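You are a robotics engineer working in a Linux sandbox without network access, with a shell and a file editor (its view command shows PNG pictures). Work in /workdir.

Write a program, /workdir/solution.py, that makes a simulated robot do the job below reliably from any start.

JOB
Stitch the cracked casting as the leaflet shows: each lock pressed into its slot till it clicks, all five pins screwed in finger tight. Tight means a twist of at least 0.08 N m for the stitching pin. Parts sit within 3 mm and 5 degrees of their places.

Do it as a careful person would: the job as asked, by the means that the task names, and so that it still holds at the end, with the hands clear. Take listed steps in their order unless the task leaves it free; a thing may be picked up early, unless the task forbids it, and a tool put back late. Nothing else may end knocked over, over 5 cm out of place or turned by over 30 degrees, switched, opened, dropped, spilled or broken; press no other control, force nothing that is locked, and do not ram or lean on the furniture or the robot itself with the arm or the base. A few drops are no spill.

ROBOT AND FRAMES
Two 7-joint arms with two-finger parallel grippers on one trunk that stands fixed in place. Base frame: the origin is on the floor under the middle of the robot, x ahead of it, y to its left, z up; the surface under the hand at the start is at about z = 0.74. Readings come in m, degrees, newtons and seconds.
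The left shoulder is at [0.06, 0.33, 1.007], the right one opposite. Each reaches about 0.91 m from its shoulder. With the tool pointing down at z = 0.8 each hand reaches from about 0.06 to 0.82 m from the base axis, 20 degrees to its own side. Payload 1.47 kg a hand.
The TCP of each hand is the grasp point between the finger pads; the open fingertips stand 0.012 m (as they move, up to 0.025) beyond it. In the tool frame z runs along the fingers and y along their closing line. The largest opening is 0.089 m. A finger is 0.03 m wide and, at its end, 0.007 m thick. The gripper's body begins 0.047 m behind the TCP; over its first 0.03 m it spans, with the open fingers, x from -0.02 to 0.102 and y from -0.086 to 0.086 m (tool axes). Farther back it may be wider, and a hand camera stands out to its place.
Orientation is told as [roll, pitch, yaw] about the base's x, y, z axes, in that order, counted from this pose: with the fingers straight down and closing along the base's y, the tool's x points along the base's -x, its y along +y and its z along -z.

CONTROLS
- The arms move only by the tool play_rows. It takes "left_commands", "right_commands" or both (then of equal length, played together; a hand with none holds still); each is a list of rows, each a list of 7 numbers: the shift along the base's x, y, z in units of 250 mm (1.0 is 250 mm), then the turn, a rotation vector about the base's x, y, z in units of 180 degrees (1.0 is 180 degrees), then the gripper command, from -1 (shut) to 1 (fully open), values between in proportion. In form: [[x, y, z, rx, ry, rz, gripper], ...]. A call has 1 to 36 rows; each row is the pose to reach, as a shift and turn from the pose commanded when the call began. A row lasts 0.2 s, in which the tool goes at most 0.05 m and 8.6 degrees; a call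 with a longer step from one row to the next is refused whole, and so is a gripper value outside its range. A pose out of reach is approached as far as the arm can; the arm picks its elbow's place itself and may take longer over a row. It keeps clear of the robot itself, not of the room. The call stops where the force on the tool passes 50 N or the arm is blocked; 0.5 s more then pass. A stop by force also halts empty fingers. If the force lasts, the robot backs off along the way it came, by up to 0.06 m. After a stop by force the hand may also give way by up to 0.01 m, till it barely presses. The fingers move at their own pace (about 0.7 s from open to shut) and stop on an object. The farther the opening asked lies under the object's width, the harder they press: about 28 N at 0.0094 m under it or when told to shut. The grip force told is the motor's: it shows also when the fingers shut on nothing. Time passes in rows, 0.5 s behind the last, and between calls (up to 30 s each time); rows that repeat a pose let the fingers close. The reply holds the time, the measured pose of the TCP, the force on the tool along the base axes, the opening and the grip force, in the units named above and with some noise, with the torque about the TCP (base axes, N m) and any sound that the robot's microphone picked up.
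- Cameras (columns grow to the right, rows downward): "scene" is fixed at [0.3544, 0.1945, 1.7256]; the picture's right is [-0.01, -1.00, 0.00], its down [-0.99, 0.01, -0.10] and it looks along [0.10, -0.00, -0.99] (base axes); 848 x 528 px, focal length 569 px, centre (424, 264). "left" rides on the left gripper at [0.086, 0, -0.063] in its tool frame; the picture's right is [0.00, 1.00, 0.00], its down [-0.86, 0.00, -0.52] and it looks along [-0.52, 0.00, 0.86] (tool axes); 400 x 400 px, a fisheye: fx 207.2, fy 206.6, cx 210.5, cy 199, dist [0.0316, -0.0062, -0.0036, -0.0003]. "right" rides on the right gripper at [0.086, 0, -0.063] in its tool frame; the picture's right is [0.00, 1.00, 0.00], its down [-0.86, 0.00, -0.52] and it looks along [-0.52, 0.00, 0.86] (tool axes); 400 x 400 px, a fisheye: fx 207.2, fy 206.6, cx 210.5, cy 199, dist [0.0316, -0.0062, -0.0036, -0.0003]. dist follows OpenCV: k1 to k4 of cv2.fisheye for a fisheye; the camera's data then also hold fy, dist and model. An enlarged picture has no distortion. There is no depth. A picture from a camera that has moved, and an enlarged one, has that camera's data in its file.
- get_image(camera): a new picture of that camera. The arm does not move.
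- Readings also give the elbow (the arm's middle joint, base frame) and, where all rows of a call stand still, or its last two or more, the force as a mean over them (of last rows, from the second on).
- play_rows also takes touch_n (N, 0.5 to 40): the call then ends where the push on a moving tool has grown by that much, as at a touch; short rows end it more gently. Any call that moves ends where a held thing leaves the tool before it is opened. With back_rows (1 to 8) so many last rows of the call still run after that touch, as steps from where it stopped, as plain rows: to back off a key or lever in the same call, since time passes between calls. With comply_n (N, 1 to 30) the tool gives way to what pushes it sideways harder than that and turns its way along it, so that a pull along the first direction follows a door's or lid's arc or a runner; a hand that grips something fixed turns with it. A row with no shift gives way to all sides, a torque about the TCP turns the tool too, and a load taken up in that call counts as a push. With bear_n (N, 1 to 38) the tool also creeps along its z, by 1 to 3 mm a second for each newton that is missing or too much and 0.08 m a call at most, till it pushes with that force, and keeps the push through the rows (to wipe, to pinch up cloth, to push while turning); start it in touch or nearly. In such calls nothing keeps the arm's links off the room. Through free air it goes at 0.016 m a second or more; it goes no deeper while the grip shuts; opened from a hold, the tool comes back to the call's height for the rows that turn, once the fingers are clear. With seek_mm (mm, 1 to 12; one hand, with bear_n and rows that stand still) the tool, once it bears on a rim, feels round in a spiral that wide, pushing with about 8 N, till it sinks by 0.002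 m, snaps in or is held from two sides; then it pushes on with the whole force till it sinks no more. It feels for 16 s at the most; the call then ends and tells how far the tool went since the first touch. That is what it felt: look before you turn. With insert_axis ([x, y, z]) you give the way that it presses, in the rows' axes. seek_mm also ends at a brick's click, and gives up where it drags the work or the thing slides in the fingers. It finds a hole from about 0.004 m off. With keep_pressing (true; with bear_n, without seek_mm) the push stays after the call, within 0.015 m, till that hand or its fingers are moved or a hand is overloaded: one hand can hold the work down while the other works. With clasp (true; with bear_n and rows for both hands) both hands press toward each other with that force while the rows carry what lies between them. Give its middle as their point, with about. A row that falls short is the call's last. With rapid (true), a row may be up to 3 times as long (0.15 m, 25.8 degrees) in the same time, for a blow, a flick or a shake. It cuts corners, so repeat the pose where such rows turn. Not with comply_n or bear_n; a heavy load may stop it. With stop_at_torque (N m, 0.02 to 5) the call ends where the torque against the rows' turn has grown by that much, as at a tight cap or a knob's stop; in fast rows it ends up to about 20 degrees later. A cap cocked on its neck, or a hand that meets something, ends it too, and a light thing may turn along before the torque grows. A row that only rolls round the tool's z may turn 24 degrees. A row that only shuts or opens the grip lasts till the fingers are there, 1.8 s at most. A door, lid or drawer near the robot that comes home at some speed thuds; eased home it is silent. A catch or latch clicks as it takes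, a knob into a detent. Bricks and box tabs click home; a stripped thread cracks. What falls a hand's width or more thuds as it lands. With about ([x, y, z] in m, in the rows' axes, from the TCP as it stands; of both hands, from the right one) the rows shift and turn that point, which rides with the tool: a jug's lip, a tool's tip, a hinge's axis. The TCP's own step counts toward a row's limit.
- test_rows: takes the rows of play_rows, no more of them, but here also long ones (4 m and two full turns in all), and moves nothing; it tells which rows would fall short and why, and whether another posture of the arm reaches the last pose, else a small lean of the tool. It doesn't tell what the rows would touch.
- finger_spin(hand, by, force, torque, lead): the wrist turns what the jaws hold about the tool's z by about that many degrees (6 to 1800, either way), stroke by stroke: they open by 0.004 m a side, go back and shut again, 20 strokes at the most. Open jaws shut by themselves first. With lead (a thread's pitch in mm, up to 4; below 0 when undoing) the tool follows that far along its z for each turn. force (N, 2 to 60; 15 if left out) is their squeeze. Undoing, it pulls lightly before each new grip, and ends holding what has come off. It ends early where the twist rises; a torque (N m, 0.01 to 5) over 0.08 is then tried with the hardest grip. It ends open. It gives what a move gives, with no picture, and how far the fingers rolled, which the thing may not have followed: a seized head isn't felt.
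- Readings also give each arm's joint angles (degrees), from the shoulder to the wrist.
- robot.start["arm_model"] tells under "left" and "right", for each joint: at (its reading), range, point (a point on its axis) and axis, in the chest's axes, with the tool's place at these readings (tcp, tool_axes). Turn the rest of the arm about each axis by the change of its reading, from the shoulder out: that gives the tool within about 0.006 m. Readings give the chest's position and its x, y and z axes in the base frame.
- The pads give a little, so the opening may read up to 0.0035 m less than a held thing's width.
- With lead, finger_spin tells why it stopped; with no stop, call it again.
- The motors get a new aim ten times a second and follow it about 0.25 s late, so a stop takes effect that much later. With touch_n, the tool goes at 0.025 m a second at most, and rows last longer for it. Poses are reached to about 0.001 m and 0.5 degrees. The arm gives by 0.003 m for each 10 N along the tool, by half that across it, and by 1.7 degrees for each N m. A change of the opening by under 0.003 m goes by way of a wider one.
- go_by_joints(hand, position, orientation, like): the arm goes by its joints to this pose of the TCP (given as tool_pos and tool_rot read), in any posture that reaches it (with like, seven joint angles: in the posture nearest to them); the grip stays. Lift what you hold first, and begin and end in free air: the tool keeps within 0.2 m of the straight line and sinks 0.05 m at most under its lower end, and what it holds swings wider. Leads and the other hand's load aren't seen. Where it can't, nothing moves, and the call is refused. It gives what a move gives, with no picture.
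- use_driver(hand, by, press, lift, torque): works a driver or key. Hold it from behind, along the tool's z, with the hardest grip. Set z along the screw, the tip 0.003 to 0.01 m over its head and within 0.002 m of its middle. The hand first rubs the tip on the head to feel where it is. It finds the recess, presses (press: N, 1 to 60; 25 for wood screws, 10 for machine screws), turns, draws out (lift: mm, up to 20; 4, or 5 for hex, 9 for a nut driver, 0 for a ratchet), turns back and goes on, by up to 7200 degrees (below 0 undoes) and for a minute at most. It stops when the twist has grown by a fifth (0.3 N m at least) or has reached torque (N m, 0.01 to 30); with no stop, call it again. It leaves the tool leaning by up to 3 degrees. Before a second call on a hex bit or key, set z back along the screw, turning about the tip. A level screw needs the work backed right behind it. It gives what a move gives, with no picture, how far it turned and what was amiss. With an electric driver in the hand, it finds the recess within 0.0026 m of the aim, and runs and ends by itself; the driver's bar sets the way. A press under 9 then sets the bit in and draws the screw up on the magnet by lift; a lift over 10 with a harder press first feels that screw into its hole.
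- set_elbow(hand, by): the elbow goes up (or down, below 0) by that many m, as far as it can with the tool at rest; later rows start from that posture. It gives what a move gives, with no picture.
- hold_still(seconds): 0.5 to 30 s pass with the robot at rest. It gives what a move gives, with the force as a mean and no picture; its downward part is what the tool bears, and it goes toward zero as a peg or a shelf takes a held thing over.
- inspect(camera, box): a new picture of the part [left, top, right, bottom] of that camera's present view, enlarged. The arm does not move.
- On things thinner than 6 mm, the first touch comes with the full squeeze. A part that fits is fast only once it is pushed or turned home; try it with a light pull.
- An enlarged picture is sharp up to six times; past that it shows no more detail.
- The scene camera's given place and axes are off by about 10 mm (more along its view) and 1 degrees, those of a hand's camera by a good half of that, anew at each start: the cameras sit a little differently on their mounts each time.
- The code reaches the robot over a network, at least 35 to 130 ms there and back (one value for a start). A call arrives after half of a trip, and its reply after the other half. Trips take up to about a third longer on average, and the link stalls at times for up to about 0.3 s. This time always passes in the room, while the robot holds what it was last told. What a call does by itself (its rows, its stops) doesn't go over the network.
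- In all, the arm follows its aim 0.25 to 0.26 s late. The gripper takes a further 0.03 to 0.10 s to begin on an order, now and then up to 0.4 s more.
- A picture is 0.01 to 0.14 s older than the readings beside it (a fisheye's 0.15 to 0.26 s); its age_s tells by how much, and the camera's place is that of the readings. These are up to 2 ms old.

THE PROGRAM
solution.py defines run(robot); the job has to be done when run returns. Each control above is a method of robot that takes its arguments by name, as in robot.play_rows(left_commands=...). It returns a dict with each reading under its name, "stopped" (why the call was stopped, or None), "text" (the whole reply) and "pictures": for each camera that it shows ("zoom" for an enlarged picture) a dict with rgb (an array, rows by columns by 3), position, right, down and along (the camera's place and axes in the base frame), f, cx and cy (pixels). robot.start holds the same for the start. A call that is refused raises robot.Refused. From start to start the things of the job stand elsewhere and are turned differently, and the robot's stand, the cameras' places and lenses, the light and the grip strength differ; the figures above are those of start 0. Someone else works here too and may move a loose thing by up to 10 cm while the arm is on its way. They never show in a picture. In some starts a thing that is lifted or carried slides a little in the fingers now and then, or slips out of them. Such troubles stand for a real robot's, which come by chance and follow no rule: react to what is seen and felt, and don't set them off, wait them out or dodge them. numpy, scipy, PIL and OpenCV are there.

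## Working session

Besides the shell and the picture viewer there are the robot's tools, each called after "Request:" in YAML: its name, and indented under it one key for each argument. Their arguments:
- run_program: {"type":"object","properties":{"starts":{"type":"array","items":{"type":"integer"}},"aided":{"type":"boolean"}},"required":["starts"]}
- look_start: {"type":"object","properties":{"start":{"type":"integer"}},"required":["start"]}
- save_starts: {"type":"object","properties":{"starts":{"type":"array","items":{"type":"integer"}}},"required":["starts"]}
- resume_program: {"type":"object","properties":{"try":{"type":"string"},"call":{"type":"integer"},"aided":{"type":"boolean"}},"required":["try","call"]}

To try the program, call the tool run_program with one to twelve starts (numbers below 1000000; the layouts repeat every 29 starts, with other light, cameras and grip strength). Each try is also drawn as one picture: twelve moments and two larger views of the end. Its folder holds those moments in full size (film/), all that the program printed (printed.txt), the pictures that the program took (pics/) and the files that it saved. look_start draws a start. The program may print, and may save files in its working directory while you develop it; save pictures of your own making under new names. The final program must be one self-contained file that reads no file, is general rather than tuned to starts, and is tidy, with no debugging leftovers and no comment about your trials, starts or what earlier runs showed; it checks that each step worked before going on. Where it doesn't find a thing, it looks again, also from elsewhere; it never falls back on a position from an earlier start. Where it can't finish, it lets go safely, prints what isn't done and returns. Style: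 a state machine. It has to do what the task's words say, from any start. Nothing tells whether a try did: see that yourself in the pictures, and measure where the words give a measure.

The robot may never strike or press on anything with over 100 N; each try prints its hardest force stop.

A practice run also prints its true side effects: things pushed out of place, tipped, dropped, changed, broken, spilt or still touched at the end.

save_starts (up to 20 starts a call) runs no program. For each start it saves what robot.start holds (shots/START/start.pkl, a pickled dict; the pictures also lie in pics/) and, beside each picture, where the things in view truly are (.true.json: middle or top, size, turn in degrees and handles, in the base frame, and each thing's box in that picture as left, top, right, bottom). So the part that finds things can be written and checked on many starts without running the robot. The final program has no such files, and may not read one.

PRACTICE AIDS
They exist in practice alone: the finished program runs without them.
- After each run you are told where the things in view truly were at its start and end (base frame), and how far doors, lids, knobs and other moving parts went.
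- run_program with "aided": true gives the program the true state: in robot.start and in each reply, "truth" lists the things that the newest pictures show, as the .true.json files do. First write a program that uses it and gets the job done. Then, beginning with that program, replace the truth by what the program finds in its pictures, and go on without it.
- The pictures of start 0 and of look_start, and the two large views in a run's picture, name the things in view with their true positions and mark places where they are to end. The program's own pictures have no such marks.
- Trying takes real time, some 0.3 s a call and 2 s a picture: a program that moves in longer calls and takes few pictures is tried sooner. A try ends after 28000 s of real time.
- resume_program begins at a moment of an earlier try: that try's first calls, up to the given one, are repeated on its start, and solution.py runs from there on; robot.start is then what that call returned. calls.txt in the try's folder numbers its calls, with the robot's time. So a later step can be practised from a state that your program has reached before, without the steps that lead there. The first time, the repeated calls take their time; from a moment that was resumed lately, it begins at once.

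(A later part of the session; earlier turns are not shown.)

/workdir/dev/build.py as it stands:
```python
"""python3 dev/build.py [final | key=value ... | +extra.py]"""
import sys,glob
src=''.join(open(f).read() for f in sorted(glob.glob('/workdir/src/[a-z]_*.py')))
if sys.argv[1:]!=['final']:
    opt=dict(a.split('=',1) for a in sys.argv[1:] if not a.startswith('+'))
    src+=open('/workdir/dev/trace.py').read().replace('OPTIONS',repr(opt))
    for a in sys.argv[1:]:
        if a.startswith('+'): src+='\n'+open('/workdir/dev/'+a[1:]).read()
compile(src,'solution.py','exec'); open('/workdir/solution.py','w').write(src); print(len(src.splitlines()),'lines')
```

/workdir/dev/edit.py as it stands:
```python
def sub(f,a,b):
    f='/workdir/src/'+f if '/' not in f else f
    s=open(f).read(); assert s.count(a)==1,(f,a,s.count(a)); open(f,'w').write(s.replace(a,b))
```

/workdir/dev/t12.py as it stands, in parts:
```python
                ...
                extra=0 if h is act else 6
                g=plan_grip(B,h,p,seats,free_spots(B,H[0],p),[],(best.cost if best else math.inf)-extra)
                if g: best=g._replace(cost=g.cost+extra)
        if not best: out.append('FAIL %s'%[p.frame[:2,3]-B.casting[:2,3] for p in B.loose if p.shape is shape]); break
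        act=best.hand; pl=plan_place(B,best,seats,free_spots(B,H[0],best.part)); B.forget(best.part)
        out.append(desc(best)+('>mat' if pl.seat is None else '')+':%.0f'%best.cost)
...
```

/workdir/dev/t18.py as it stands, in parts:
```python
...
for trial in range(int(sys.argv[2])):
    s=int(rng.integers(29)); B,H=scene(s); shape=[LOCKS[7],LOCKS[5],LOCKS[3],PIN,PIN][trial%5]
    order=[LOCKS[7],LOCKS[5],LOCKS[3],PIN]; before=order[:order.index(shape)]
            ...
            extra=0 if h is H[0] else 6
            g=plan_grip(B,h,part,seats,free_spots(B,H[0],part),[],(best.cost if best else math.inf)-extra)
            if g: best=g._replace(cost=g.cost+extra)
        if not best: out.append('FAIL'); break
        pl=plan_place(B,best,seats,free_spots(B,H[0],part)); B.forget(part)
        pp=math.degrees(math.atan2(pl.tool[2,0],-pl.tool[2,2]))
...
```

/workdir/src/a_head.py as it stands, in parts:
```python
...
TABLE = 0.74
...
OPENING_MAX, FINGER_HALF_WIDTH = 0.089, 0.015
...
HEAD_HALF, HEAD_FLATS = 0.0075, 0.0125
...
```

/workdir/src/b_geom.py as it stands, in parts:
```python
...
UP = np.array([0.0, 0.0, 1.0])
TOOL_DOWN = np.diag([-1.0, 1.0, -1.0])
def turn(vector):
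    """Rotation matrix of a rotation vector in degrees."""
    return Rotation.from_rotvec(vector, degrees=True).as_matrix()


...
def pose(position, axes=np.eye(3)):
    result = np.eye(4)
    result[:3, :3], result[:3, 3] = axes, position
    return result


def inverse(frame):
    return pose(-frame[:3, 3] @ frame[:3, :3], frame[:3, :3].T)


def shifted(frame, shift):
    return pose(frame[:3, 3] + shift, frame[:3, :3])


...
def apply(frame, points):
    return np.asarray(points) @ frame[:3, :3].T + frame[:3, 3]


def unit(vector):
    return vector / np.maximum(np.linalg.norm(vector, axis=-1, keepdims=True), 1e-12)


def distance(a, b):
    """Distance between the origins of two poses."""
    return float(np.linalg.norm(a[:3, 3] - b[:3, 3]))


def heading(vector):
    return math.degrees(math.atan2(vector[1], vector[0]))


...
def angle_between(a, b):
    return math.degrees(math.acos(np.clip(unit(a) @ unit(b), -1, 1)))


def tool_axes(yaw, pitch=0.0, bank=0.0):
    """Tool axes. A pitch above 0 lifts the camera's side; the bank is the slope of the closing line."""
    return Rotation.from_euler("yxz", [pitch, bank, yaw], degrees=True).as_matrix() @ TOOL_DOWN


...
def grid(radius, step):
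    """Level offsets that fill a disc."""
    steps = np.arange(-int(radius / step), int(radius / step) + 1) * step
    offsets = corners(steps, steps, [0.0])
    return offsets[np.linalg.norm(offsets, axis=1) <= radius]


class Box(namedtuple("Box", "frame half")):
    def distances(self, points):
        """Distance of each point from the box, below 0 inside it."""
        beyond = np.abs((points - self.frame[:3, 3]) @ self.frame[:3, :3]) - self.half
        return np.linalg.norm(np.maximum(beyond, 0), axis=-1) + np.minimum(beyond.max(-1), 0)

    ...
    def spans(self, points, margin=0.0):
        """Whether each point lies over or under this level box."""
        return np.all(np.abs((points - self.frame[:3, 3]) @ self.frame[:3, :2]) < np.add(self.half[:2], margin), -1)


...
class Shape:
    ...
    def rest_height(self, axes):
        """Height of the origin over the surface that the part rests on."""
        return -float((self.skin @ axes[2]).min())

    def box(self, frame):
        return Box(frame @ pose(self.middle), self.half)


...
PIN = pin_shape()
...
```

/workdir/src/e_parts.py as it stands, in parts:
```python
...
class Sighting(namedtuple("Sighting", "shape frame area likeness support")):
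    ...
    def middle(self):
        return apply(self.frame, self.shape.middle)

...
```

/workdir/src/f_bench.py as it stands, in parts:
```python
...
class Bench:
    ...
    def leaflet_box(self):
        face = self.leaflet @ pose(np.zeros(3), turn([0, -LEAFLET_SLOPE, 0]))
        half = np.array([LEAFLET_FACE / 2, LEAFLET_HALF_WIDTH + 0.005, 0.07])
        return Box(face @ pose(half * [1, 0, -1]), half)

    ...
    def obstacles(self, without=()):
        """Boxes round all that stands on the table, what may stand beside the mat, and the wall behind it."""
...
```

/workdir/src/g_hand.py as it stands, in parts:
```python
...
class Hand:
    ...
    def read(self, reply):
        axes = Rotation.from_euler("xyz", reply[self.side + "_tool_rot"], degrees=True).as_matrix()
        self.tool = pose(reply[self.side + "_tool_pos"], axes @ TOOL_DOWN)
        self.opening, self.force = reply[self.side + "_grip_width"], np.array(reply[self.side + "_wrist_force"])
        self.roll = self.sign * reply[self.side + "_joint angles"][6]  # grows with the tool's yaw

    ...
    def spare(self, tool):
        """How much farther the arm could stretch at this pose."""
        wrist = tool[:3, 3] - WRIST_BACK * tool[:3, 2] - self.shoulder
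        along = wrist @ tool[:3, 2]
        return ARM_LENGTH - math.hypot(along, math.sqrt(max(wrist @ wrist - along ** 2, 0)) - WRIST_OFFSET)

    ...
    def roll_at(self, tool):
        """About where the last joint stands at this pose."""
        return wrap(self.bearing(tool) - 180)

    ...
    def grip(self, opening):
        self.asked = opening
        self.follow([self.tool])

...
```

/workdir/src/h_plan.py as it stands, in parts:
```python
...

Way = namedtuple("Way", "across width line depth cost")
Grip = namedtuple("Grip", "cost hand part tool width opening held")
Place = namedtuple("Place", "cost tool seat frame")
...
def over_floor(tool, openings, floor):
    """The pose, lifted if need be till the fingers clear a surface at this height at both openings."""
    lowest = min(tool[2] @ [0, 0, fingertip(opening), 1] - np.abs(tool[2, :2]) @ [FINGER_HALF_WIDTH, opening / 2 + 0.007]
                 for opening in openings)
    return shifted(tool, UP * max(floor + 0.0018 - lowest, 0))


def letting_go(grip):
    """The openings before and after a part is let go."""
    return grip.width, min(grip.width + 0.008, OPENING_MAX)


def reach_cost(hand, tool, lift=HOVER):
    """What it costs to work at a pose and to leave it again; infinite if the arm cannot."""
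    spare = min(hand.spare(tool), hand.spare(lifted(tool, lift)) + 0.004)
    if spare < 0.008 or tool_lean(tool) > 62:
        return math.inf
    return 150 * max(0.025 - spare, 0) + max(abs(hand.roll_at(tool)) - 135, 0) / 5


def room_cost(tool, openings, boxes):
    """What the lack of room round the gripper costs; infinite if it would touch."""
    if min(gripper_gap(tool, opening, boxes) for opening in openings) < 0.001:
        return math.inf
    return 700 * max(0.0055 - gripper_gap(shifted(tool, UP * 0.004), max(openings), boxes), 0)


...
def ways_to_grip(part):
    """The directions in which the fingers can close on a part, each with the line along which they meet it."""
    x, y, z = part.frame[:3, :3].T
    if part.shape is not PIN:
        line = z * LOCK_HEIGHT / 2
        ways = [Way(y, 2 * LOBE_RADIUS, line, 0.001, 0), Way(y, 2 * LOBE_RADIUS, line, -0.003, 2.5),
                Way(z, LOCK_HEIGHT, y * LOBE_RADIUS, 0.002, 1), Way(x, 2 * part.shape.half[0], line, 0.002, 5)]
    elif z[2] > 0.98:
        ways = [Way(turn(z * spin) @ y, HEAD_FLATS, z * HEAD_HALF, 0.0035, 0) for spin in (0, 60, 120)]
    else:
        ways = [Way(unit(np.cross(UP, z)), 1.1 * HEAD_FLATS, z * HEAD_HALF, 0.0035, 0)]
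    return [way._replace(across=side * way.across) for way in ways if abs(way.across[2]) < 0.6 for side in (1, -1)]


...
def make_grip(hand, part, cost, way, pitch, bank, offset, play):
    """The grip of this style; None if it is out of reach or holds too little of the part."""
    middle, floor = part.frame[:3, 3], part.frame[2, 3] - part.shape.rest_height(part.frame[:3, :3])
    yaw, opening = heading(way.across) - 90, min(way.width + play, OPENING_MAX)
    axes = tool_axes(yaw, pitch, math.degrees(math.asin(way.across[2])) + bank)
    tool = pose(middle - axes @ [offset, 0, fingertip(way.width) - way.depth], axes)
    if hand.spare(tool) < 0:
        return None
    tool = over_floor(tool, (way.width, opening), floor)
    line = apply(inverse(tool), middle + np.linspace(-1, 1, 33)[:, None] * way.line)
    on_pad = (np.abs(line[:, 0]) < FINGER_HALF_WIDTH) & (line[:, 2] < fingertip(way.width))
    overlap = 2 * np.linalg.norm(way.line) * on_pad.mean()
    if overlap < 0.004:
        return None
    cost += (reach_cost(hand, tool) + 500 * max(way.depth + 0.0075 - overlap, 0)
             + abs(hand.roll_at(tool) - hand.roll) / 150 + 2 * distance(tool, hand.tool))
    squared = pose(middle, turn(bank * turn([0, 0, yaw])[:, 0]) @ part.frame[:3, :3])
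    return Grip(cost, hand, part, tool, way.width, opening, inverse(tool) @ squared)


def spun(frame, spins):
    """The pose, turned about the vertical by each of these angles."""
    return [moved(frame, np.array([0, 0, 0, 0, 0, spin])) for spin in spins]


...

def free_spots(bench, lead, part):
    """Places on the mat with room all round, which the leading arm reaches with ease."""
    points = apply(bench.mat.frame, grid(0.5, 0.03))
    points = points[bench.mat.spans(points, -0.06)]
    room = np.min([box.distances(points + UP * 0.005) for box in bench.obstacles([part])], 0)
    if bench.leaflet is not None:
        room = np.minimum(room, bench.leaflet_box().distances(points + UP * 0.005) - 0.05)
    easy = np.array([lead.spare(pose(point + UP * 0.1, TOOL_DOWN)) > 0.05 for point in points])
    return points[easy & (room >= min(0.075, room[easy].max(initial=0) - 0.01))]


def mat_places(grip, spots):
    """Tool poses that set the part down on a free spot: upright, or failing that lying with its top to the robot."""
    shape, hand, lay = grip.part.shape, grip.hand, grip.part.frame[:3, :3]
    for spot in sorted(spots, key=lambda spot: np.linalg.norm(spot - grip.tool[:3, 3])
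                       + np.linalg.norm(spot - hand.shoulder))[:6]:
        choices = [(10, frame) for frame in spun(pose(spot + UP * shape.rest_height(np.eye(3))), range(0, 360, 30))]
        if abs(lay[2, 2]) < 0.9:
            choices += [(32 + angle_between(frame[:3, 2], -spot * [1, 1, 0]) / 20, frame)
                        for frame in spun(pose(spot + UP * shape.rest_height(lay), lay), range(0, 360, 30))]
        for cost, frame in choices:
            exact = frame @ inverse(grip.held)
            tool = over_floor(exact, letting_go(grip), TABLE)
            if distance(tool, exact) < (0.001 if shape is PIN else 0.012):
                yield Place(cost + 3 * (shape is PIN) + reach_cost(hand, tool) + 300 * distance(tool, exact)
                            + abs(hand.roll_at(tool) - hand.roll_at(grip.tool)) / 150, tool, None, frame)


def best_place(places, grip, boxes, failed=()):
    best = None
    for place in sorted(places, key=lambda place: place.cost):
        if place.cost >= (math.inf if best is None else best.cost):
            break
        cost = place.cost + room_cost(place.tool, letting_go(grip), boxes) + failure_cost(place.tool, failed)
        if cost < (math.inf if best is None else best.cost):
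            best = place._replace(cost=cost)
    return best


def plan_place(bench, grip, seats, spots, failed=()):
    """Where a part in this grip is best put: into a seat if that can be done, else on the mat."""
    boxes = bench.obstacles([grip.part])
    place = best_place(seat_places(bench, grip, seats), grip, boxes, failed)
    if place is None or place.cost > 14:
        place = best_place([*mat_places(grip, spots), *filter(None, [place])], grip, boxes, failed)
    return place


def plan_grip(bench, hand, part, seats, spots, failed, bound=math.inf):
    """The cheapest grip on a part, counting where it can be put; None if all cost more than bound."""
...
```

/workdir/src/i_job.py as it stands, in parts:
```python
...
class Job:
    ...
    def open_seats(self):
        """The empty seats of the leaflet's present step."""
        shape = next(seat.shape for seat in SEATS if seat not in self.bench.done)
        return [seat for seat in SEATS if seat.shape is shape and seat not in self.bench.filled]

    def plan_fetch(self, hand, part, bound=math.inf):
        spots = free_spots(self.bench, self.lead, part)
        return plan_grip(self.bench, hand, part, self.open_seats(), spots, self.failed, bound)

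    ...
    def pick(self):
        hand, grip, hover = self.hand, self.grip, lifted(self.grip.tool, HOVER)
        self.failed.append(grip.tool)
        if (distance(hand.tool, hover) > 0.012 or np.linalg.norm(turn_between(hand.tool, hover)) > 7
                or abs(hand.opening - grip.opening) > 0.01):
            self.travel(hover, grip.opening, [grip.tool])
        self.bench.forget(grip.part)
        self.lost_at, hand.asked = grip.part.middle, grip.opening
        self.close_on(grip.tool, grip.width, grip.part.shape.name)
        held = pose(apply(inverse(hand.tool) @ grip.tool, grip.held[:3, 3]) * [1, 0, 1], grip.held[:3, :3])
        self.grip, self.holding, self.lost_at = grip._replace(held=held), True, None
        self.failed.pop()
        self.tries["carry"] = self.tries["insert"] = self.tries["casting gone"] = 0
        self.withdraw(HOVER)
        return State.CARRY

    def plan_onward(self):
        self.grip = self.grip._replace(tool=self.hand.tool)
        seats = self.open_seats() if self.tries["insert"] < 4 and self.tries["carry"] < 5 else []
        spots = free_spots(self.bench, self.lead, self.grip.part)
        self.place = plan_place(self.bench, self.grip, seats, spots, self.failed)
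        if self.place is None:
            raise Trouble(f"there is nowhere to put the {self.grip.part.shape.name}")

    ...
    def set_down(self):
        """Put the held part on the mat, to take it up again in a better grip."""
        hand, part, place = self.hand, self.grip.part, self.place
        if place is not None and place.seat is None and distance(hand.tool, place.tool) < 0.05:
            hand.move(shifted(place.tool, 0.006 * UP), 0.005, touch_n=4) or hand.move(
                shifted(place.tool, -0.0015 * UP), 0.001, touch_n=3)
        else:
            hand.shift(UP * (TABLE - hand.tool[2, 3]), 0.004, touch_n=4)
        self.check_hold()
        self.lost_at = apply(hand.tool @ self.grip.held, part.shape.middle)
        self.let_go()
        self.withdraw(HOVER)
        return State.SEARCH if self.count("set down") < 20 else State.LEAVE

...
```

```bash
cd /workdir/dev; cat > /tmp/ed1.py <<'EOF'
from edit import sub
P='h_plan.py'
s=open('/workdir/src/'+P).read()
a=s.index('def free_spots'); b=s.index('def best_place')
s=s[:a]+'''def free_spots(bench, lead, boxes):
    """Places on the mat with room all round, which the leading arm reaches with ease."""
    points = apply(bench.mat.frame, grid(0.5, 0.03))
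    points = points[bench.mat.spans(points, -0.06)]
    room = np.min([box.distances(points + UP * 0.005) for box in boxes], 0)
    if bench.leaflet is not None:
        room = np.minimum(room, bench.leaflet_box().distances(points + UP * 0.005) - 0.05)
    easy = np.array([lead.spare(pose(point + UP * 0.1, TOOL_DOWN)) > 0.05 for point in points])
    return points[easy & (room >= min(0.06, room[easy].max(initial=0) - 0.01))]


def mat_rests(bench, hand, lead, part):
    """Costs and poses for a part set down on the mat: upright, or lying so that it can be stood up from there."""
    shape, lay, boxes, rests = part.shape, part.frame[:3, :3], bench.obstacles([part]), []
    spots = sorted(free_spots(bench, lead, boxes),
                   key=lambda spot: np.linalg.norm(spot - part.middle) + np.linalg.norm(spot - hand.shoulder))
    for spot in spots[:16:2]:
        rests += [(10, frame) for frame in spun(pose(spot + UP * shape.rest_height(np.eye(3))), range(0, 360, 30))]
        for frame in spun(pose(spot + UP * shape.rest_height(lay), lay), range(0, 360, 30) if lay[2, 2] < 0.9 else ()):
            axes = tool_axes(heading(frame[:3, 2]), 55)
            righting = pose(spot + UP * 0.011 - 0.013 * axes[:, 2], axes)
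            rests.append((32 + angle_between(frame[:3, 2], -spot * [1, 1, 0]) / 20
                          + min(reach_cost(lead, righting) + room_cost(righting, [OPENING_MAX], boxes), 15), frame))
    return rests


def mat_places(grip, rests):
    """Tool poses that set the part down in one of these poses."""
    shape, hand = grip.part.shape, grip.hand
    for cost, frame in rests:
        exact = frame @ inverse(grip.held)
        tool = over_floor(exact, letting_go(grip), TABLE)
        if distance(tool, exact) < (0.001 if shape is PIN else 0.012):
            yield Place(cost + 3 * (shape is PIN) + reach_cost(hand, tool) + 300 * distance(tool, exact)
                        + abs(hand.roll_at(tool) - hand.roll_at(grip.tool)) / 150, tool, None, frame)


'''+s[b:]
s=s.replace('seats, spots','seats, rests').replace('mat_places(grip, spots)','mat_places(grip, rests)')
open('/workdir/src/'+P,'w').write(s)
J='i_job.py'
sub(J,'''        spots = free_spots(self.bench, self.lead, part)
        return plan_grip(self.bench, hand, part, self.open_seats(), spots, self.failed, bound)''','''        rests = mat_rests(self.bench, hand, self.lead, part)
        return plan_grip(self.bench, hand, part, self.open_seats(), rests, self.failed, bound)''')
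sub(J,'''        spots = free_spots(self.bench, self.lead, self.grip.part)
        self.place = plan_place(self.bench, self.grip, seats, spots, self.failed)''','''        rests = mat_rests(self.bench, self.hand, self.lead, self.grip.part)
        self.place = plan_place(self.bench, self.grip, seats, rests, self.failed)''')
EOF
python3 - < /tmp/ed1.py; sed -i 's/free_spots(B,H\[0\],part),\[\]/mat_rests(B,h,H[0],part),[]/; s/free_spots(B,H\[0\],part))/mat_rests(B,best.hand,H[0],part))/' t18.py; sed -i 's/free_spots(B,H\[0\],p),/mat_rests(B,h,H[0],p),/; s/free_spots(B,H\[0\],best.part)/mat_rests(B,best.hand,H[0],best.part)/' t12.py;  (timeout 550 python3 t18.py 3 25 > /tmp/p1.txt 2>&1 &  timeout 550 python3 t18.py 2 25 > /tmp/p2.txt 2>&1; wait); cat /tmp/p1.txt /tmp/p2.txt
```

```text
23 long lock [0.48 0.44]  top to 120 L>p0LAY:52 L>p0LAY:51 L>p0LAY:51 L>p0LAY:51 L>p0LAY:51 79s
2 medium lock [0.51 0.4 ]  top to -49 L>p0LAY:51 L>p0LAY:50 L>p0LAY:50 L>p0LAY:50 L>p0LAY:50 65s
13 short lock [0.58 0.49]  top to 12 L>p-0LAY:51 LEp55o>p-35mat:25 L>p0seat:4 23s
11 pin [0.66 0.27]  top to 15 FAIL 4s
27 pin [0.63 0.01]  top to 23 Lp-12t>p-12LAY:57 Lp35o>p-55seat:12 30s
0 long lock [0.62 0.4 ]  top to 64 L>p-0LAY:52 L>p-0LAY:50 L>p-0LAY:50 L>p-0LAY:50 L>p-0LAY:50 57s
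27 medium lock [ 0.55 -0.05]  top to -25 L>p0LAY:53 LEp55o>p-35mat:26 Lo>p0seat:4 31s
22 short lock [0.58 0.31]  top to 114 LEp55o>p-35mat:25 L>p0seat:3 12s
27 pin [0.47 0.37]  top to -29 Lp-35o>p55seat:12 16s
26 pin [0.72 0.18]  top to 128 Lp-35ot>p55mat:24 L>p0seat:4 10s
14 long lock [0.57 0.33]  top to -44 LEp55o>p-35mat:30 L>p0seat:3 12s
28 medium lock [0.73 0.23]  top to -13 L>p-0LAY:52 LEp55ot>p-35mat:28 L>p0seat:3 20s
21 short lock [ 0.61 -0.17]  top to 100 REo>p0LAY:63 LEp55o>p-35mat:26 L>p0seat:3 27s
15 pin [0.52 0.35]  top to 50 Lp-35o>p55seat:12 20s
27 pin [0.54 0.42]  top to 113 Lp45o>p-45seat:11 13s
11 long lock [0.68 0.35]  top to -155 LEp55o>p-35mat:26 L>p0seat:4 8s
20 medium lock [0.58 0.04] on casting top to 4 L>p-0LAY:52 LEp55o>p-35mat:26 Lo>p0seat:4 26s
7 short lock [0.55 0.08] on casting top to 133 LEp55o>p-35mat:26 L>p0seat:3 18s
4 pin [0.53 0.08] on casting top to 150 Lp-12b-10ot>p-12LAY:63 Lp-35o>p55seat:11 23s
16 pin [ 0.55 -0.  ]  top to -115 Lp35ot>p-55seat:15 17s
12 long lock [0.61 0.47]  top to -38 L>p-0LAY:52 LEp55o>p-35mat:26 Lo>p0seat:4 27s
24 long lock [0.54 0.35]  top to -57 L>p0LAY:51 LEp55o>p-35mat:25 Lo>p0seat:4 32s
7 medium lock [0.55 0.34]  top to -22 Lp-12>p-12LAY:55 LEp55o>p-35mat:25 Lo>p0seat:4 27s
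25 short lock [0.62 0.12] on casting top to -23 Lo>p0LAY:54 LEp55o>p-35mat:26 L>p0seat:3 25s
1 pin [0.63 0.37]  top to -51 Lot>p0LAY:54 Lp35o>p-55seat:12 25s
13 pin [0.47 0.44]  top to 155 Lp-35o>p55seat:10 18s
3 long lock [0.64 0.16] on casting top to -140 LEp55o>p-35mat:26 Lo>p0seat:4 16s
6 medium lock [ 0.59 -0.04]  top to -54 Lot>p0LAY:55 LEp55o>p-35mat:26 Lo>p0seat:4 28s
12 short lock [0.44 0.28]  top to 74 LEp55o>p-35mat:25 L>p0seat:3 19s
7 pin [0.55 0.37]  top to 57 Lp-35o>p55seat:11 19s
26 pin [0.72 0.26]  top to 117 Lp45o>p-45seat:13 16s
25 long lock [0.58 0.5 ]  top to -8 L>p0LAY:52 LEp55o>p-35mat:26 L>p0seat:3 20s
17 medium lock [0.54 0.52]  top to -168 LEp55o>p-35mat:26 L>p0seat:3 12s
2 short lock [ 0.54 -0.07]  top to -152 LEp55ot>p-35mat:28 Lo>p0seat:3 13s
0 pin [0.56 0.11] on casting top to 98 Lp-12b10ot>p-12LAY:62 Lp35o>p-55seat:11 25s
18 pin [0.51 0.01]  top to 69 Lp45o>p-45seat:13 21s
0 long lock [0.66 0.5 ]  top to -69 L>p0LAY:52 L>p0LAY:50 L>p0LAY:50 L>p0LAY:50 L>p0LAY:50 57s
19 medium lock [0.61 0.48]  top to -164 LEp55o>p-35mat:26 L>p0seat:3 12s
6 short lock [0.49 0.45]  top to 131 L>p0LAY:52 LEp55o>p-35mat:26 L>p0seat:3 21s
27 pin [0.52 0.34]  top to -153 Lp35o>p-55seat:12 14s
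2 pin [0.59 0.44]  top to 56 Lp-35o>p55seat:12 14s
24 long lock [0.6  0.45]  top to -74 L>p0LAY:52 LEp55o>p-35mat:25 Lo>p0seat:4 19s
28 medium lock [ 0.55 -0.23]  top to -124 RE>p0LAY:60 LEp55o>p-35mat:26 Lo>p0seat:4 26s
23 short lock [0.5  0.37]  top to -59 LEot>p0LAY:58 LEp55o>p-35mat:26 Lo>p0seat:4 19s
19 pin [0.57 0.5 ]  top to -3 Lp-35o>p55seat:13 17s
25 pin [0.62 0.35]  top to -100 Lp35o>p-55seat:13 18s
```

```bash
cd /workdir/dev; cat > /tmp/ed1.py <<'EOF'
from edit import sub
P='h_plan.py'
sub(P,'''            righting = pose(spot + UP * 0.011 - 0.013 * axes[:, 2], axes)
''','''            righting = over_floor(pose(spot - 0.016 * axes[:, 2], axes), [OPENING_MAX], TABLE + 0.004)
''')
EOF
python3 - < /tmp/ed1.py; (timeout 550 python3 t18.py 3 25 > /tmp/p1.txt 2>&1 &  timeout 550 python3 t18.py 4 25 > /tmp/p2.txt 2>&1; wait); cat /tmp/p1.txt /tmp/p2.txt | grep -E "FAIL|LAY"; cat /tmp/p1.txt /tmp/p2.txt | wc -l
```

```text
23 long lock [0.48 0.44]  top to 120 L>p0LAY:37 LEp55o>p-35mat:26 L>p0seat:3 21s
2 medium lock [0.51 0.4 ]  top to -49 L>p0LAY:36 LEp55o>p-35mat:25 Lo>p0seat:4 27s
13 short lock [0.58 0.49]  top to 12 L>p-0LAY:36 LEp55o>p-35mat:25 L>p0seat:4 26s
11 pin [0.66 0.27]  top to 15 FAIL 5s
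27 pin [0.63 0.01]  top to 23 Lp-12t>p-12LAY:42 Lp35o>p-55seat:12 30s
0 long lock [0.62 0.4 ]  top to 64 L>p-0LAY:37 LEp55o>p-35mat:26 L>p0seat:4 23s
27 medium lock [ 0.55 -0.05]  top to -25 L>p0LAY:38 LEp55o>p-35mat:26 Lo>p0seat:4 32s
28 medium lock [0.73 0.23]  top to -13 L>p-0LAY:37 LEp55o>p-35mat:26 L>p0seat:3 19s
21 short lock [ 0.61 -0.17]  top to 100 REo>p0LAY:48 LEp55o>p-35mat:26 L>p0seat:3 29s
20 medium lock [0.58 0.04] on casting top to 4 L>p-0LAY:37 LEp55o>p-35mat:26 Lo>p0seat:4 32s
4 pin [0.53 0.08] on casting top to 150 Lp-12b-10ot>p-12LAY:48 Lp-35o>p55seat:11 29s
12 long lock [0.61 0.47]  top to -38 L>p-0LAY:37 LEp55o>p-35mat:26 Lo>p0seat:4 29s
9 short lock [0.78 0.06]  top to -101 Lp12>p12LAY:42 LEp55o>p-35mat:25 L>p0seat:4 21s
2 pin [0.58 0.24] on casting top to 90 FAIL 5s
3 long lock [ 0.72 -0.  ]  top to -9 LEp12>p12LAY:42 LEp55o>p-35mat:26 Lo>p0seat:4 21s
4 medium lock [0.56 0.43]  top to 120 L>p0LAY:37 LEp55o>p-35mat:26 L>p0seat:3 26s
15 short lock [0.54 0.47]  top to 87 L>p0LAY:37 LEp55o>p-35mat:26 L>p0seat:4 27s
19 pin [0.62 0.49]  top to 48 L>p0LAY:39 Lp35o>p-55seat:11 33s
15 long lock [0.55 0.5 ]  top to 65 LE>p-0LAY:39 LEp55o>p-35mat:26 L>p0seat:3 19s
3 pin [ 0.66 -0.08]  top to 92 Lp12o>p12LAY:40 Lp-35o>p55seat:12 31s
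4 pin [0.45 0.24]  top to 43 Lp24b-10ot>p24LAY:50 Lp-35o>p55seat:11 25s
21 medium lock [0.63 0.21] on casting top to -113 Lb10>p-0LAY:41 LEp55o>p-35mat:26 L>p0seat:4 24s
16 short lock [0.58 0.12] on casting top to 176 L>p0LAY:36 LEp55o>p-35mat:25 Lo>p0seat:4 32s
5 pin [ 0.66 -0.22]  top to 13 FAIL 5s
14 medium lock [0.73 0.31]  top to 37 L>p0LAY:37 LEp55o>p-35mat:26 Lo>p0seat:4 25s
1 short lock [0.55 0.53]  top to -3 L>p-0LAY:37 LEp55o>p-35mat:25 L>p0seat:4 25s
50
```

```bash
cd /workdir/dev; cat > /tmp/ed1.py <<'EOF'
from edit import sub
P='h_plan.py'
sub(P,'''Way = namedtuple("Way", "across width line depth cost")''','''Way = namedtuple("Way", "across width line depth cost aside", defaults=[0.0])''')
sub(P,'''        ways = [Way(unit(np.cross(UP, z)), 1.1 * HEAD_FLATS, z * HEAD_HALF, 0.0035, 0)]
''','''        level = unit(np.cross(UP, z))
        ways = [Way(level, 1.1 * HEAD_FLATS, z * HEAD_HALF, 0.0035, 0), Way(level, 0.0095, z * 0.008, 0.003, 4, -0.021),
                Way(z, 2 * PIN.half[2], level * 0.004, 0.003, 6, PIN.middle[2])]
''')
sub(P,'''    """The directions in which the fingers can close on a part, each with the line along which they meet it."""
''','''    """The directions in which the fingers can close on a part, each with the line along which they meet it.

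    depth is how far the fingertips go past that line's middle, which lies aside from the origin along z.
    """
''')
sub(P,'''    middle, floor = part.frame[:3, 3], part.frame[2, 3] - part.shape.rest_height(part.frame[:3, :3])
''','''    middle = apply(part.frame, UP * way.aside)
    floor = part.frame[2, 3] - part.shape.rest_height(part.frame[:3, :3])
''')
sub(P,'''    squared = pose(middle, turn(bank * turn([0, 0, yaw])[:, 0]) @ part.frame[:3, :3])
''','''    squared = pose(middle, turn(bank * turn([0, 0, yaw])[:, 0]) @ part.frame[:3, :3]) @ pose(-UP * way.aside)
''')
J='i_job.py'
sub(J,'''        held = pose(apply(inverse(hand.tool) @ grip.tool, grip.held[:3, 3]) * [1, 0, 1], grip.held[:3, :3])
''','''        held = shifted(grip.held, (inverse(hand.tool) @ grip.tool @ grip.held - grip.held)[:3, 3] * [1, 0, 1])
''')
sub(J,'''        self.lost_at = apply(hand.tool @ self.grip.held, part.shape.middle)
''','''        self.lost_at = apply(hand.tool @ self.grip.held, part.shape.middle)
        self.failed.append(hand.tool)
''')
EOF
python3 - < /tmp/ed1.py; sed -i 's/\[trial%5\]/[trial%5 if len(sys.argv)<4 else 3]/' t18.py; (timeout 550 python3 t18.py 5 22 p > /tmp/p1.txt 2>&1 &  timeout 550 python3 t18.py 6 22 p > /tmp/p2.txt 2>&1; wait); cat /tmp/p1.txt /tmp/p2.txt | grep -E "FAIL|LAY|Error"; cat /tmp/p1.txt /tmp/p2.txt | wc -l; cd ..; python3 dev/build.py
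```

```text
19 pin [0.44 0.17]  top to 57 Lo>p0LAY:43 Lp35o>p-55seat:11 56s
23 pin [ 0.44 -0.05]  top to -90 LEo>p0LAY:46 Lp-35o>p55seat:11 46s
5 pin [0.71 0.32]  top to 51 L>p-0LAY:37 Lp35o>p-55seat:13 50s
9 pin [0.76 0.39]  top to -83 L>p0LAY:37 Lp35o>p-55seat:13 52s
6 pin [ 0.62 -0.18]  top to 91 Lp24>p24LAY:45 Lp-35o>p55seat:11 45s
9 pin [0.67 0.34]  top to -5 L>p0LAY:39 Lp35o>p-55seat:12 60s
14 pin [0.72 0.03]  top to -113 Lb-10ot>p-0LAY:46 Lp-35o>p55seat:12 43s
16 pin [0.62 0.17] on casting top to -10 LEp24o>p24LAY:48 Lp35o>p-55seat:12 39s
12 pin [0.61 0.23]  top to 145 Lo>p0LAY:44 Lp-35o>p55seat:10 41s
28 pin [0.72 0.41]  top to 5 L>p0LAY:39 Lp-35o>p55seat:12 56s
33
1974 lines
```

```bash
cd /workdir; python3 dev/build.py; python3 -m pyflakes solution.py 2>/dev/null | head; ls runs | tail -3; df -h /workdir | tail -1
```

```text
1974 lines
012_start1
012_start27
012_start3
/dev/vda        252G  2.2G   79G   3% /
```

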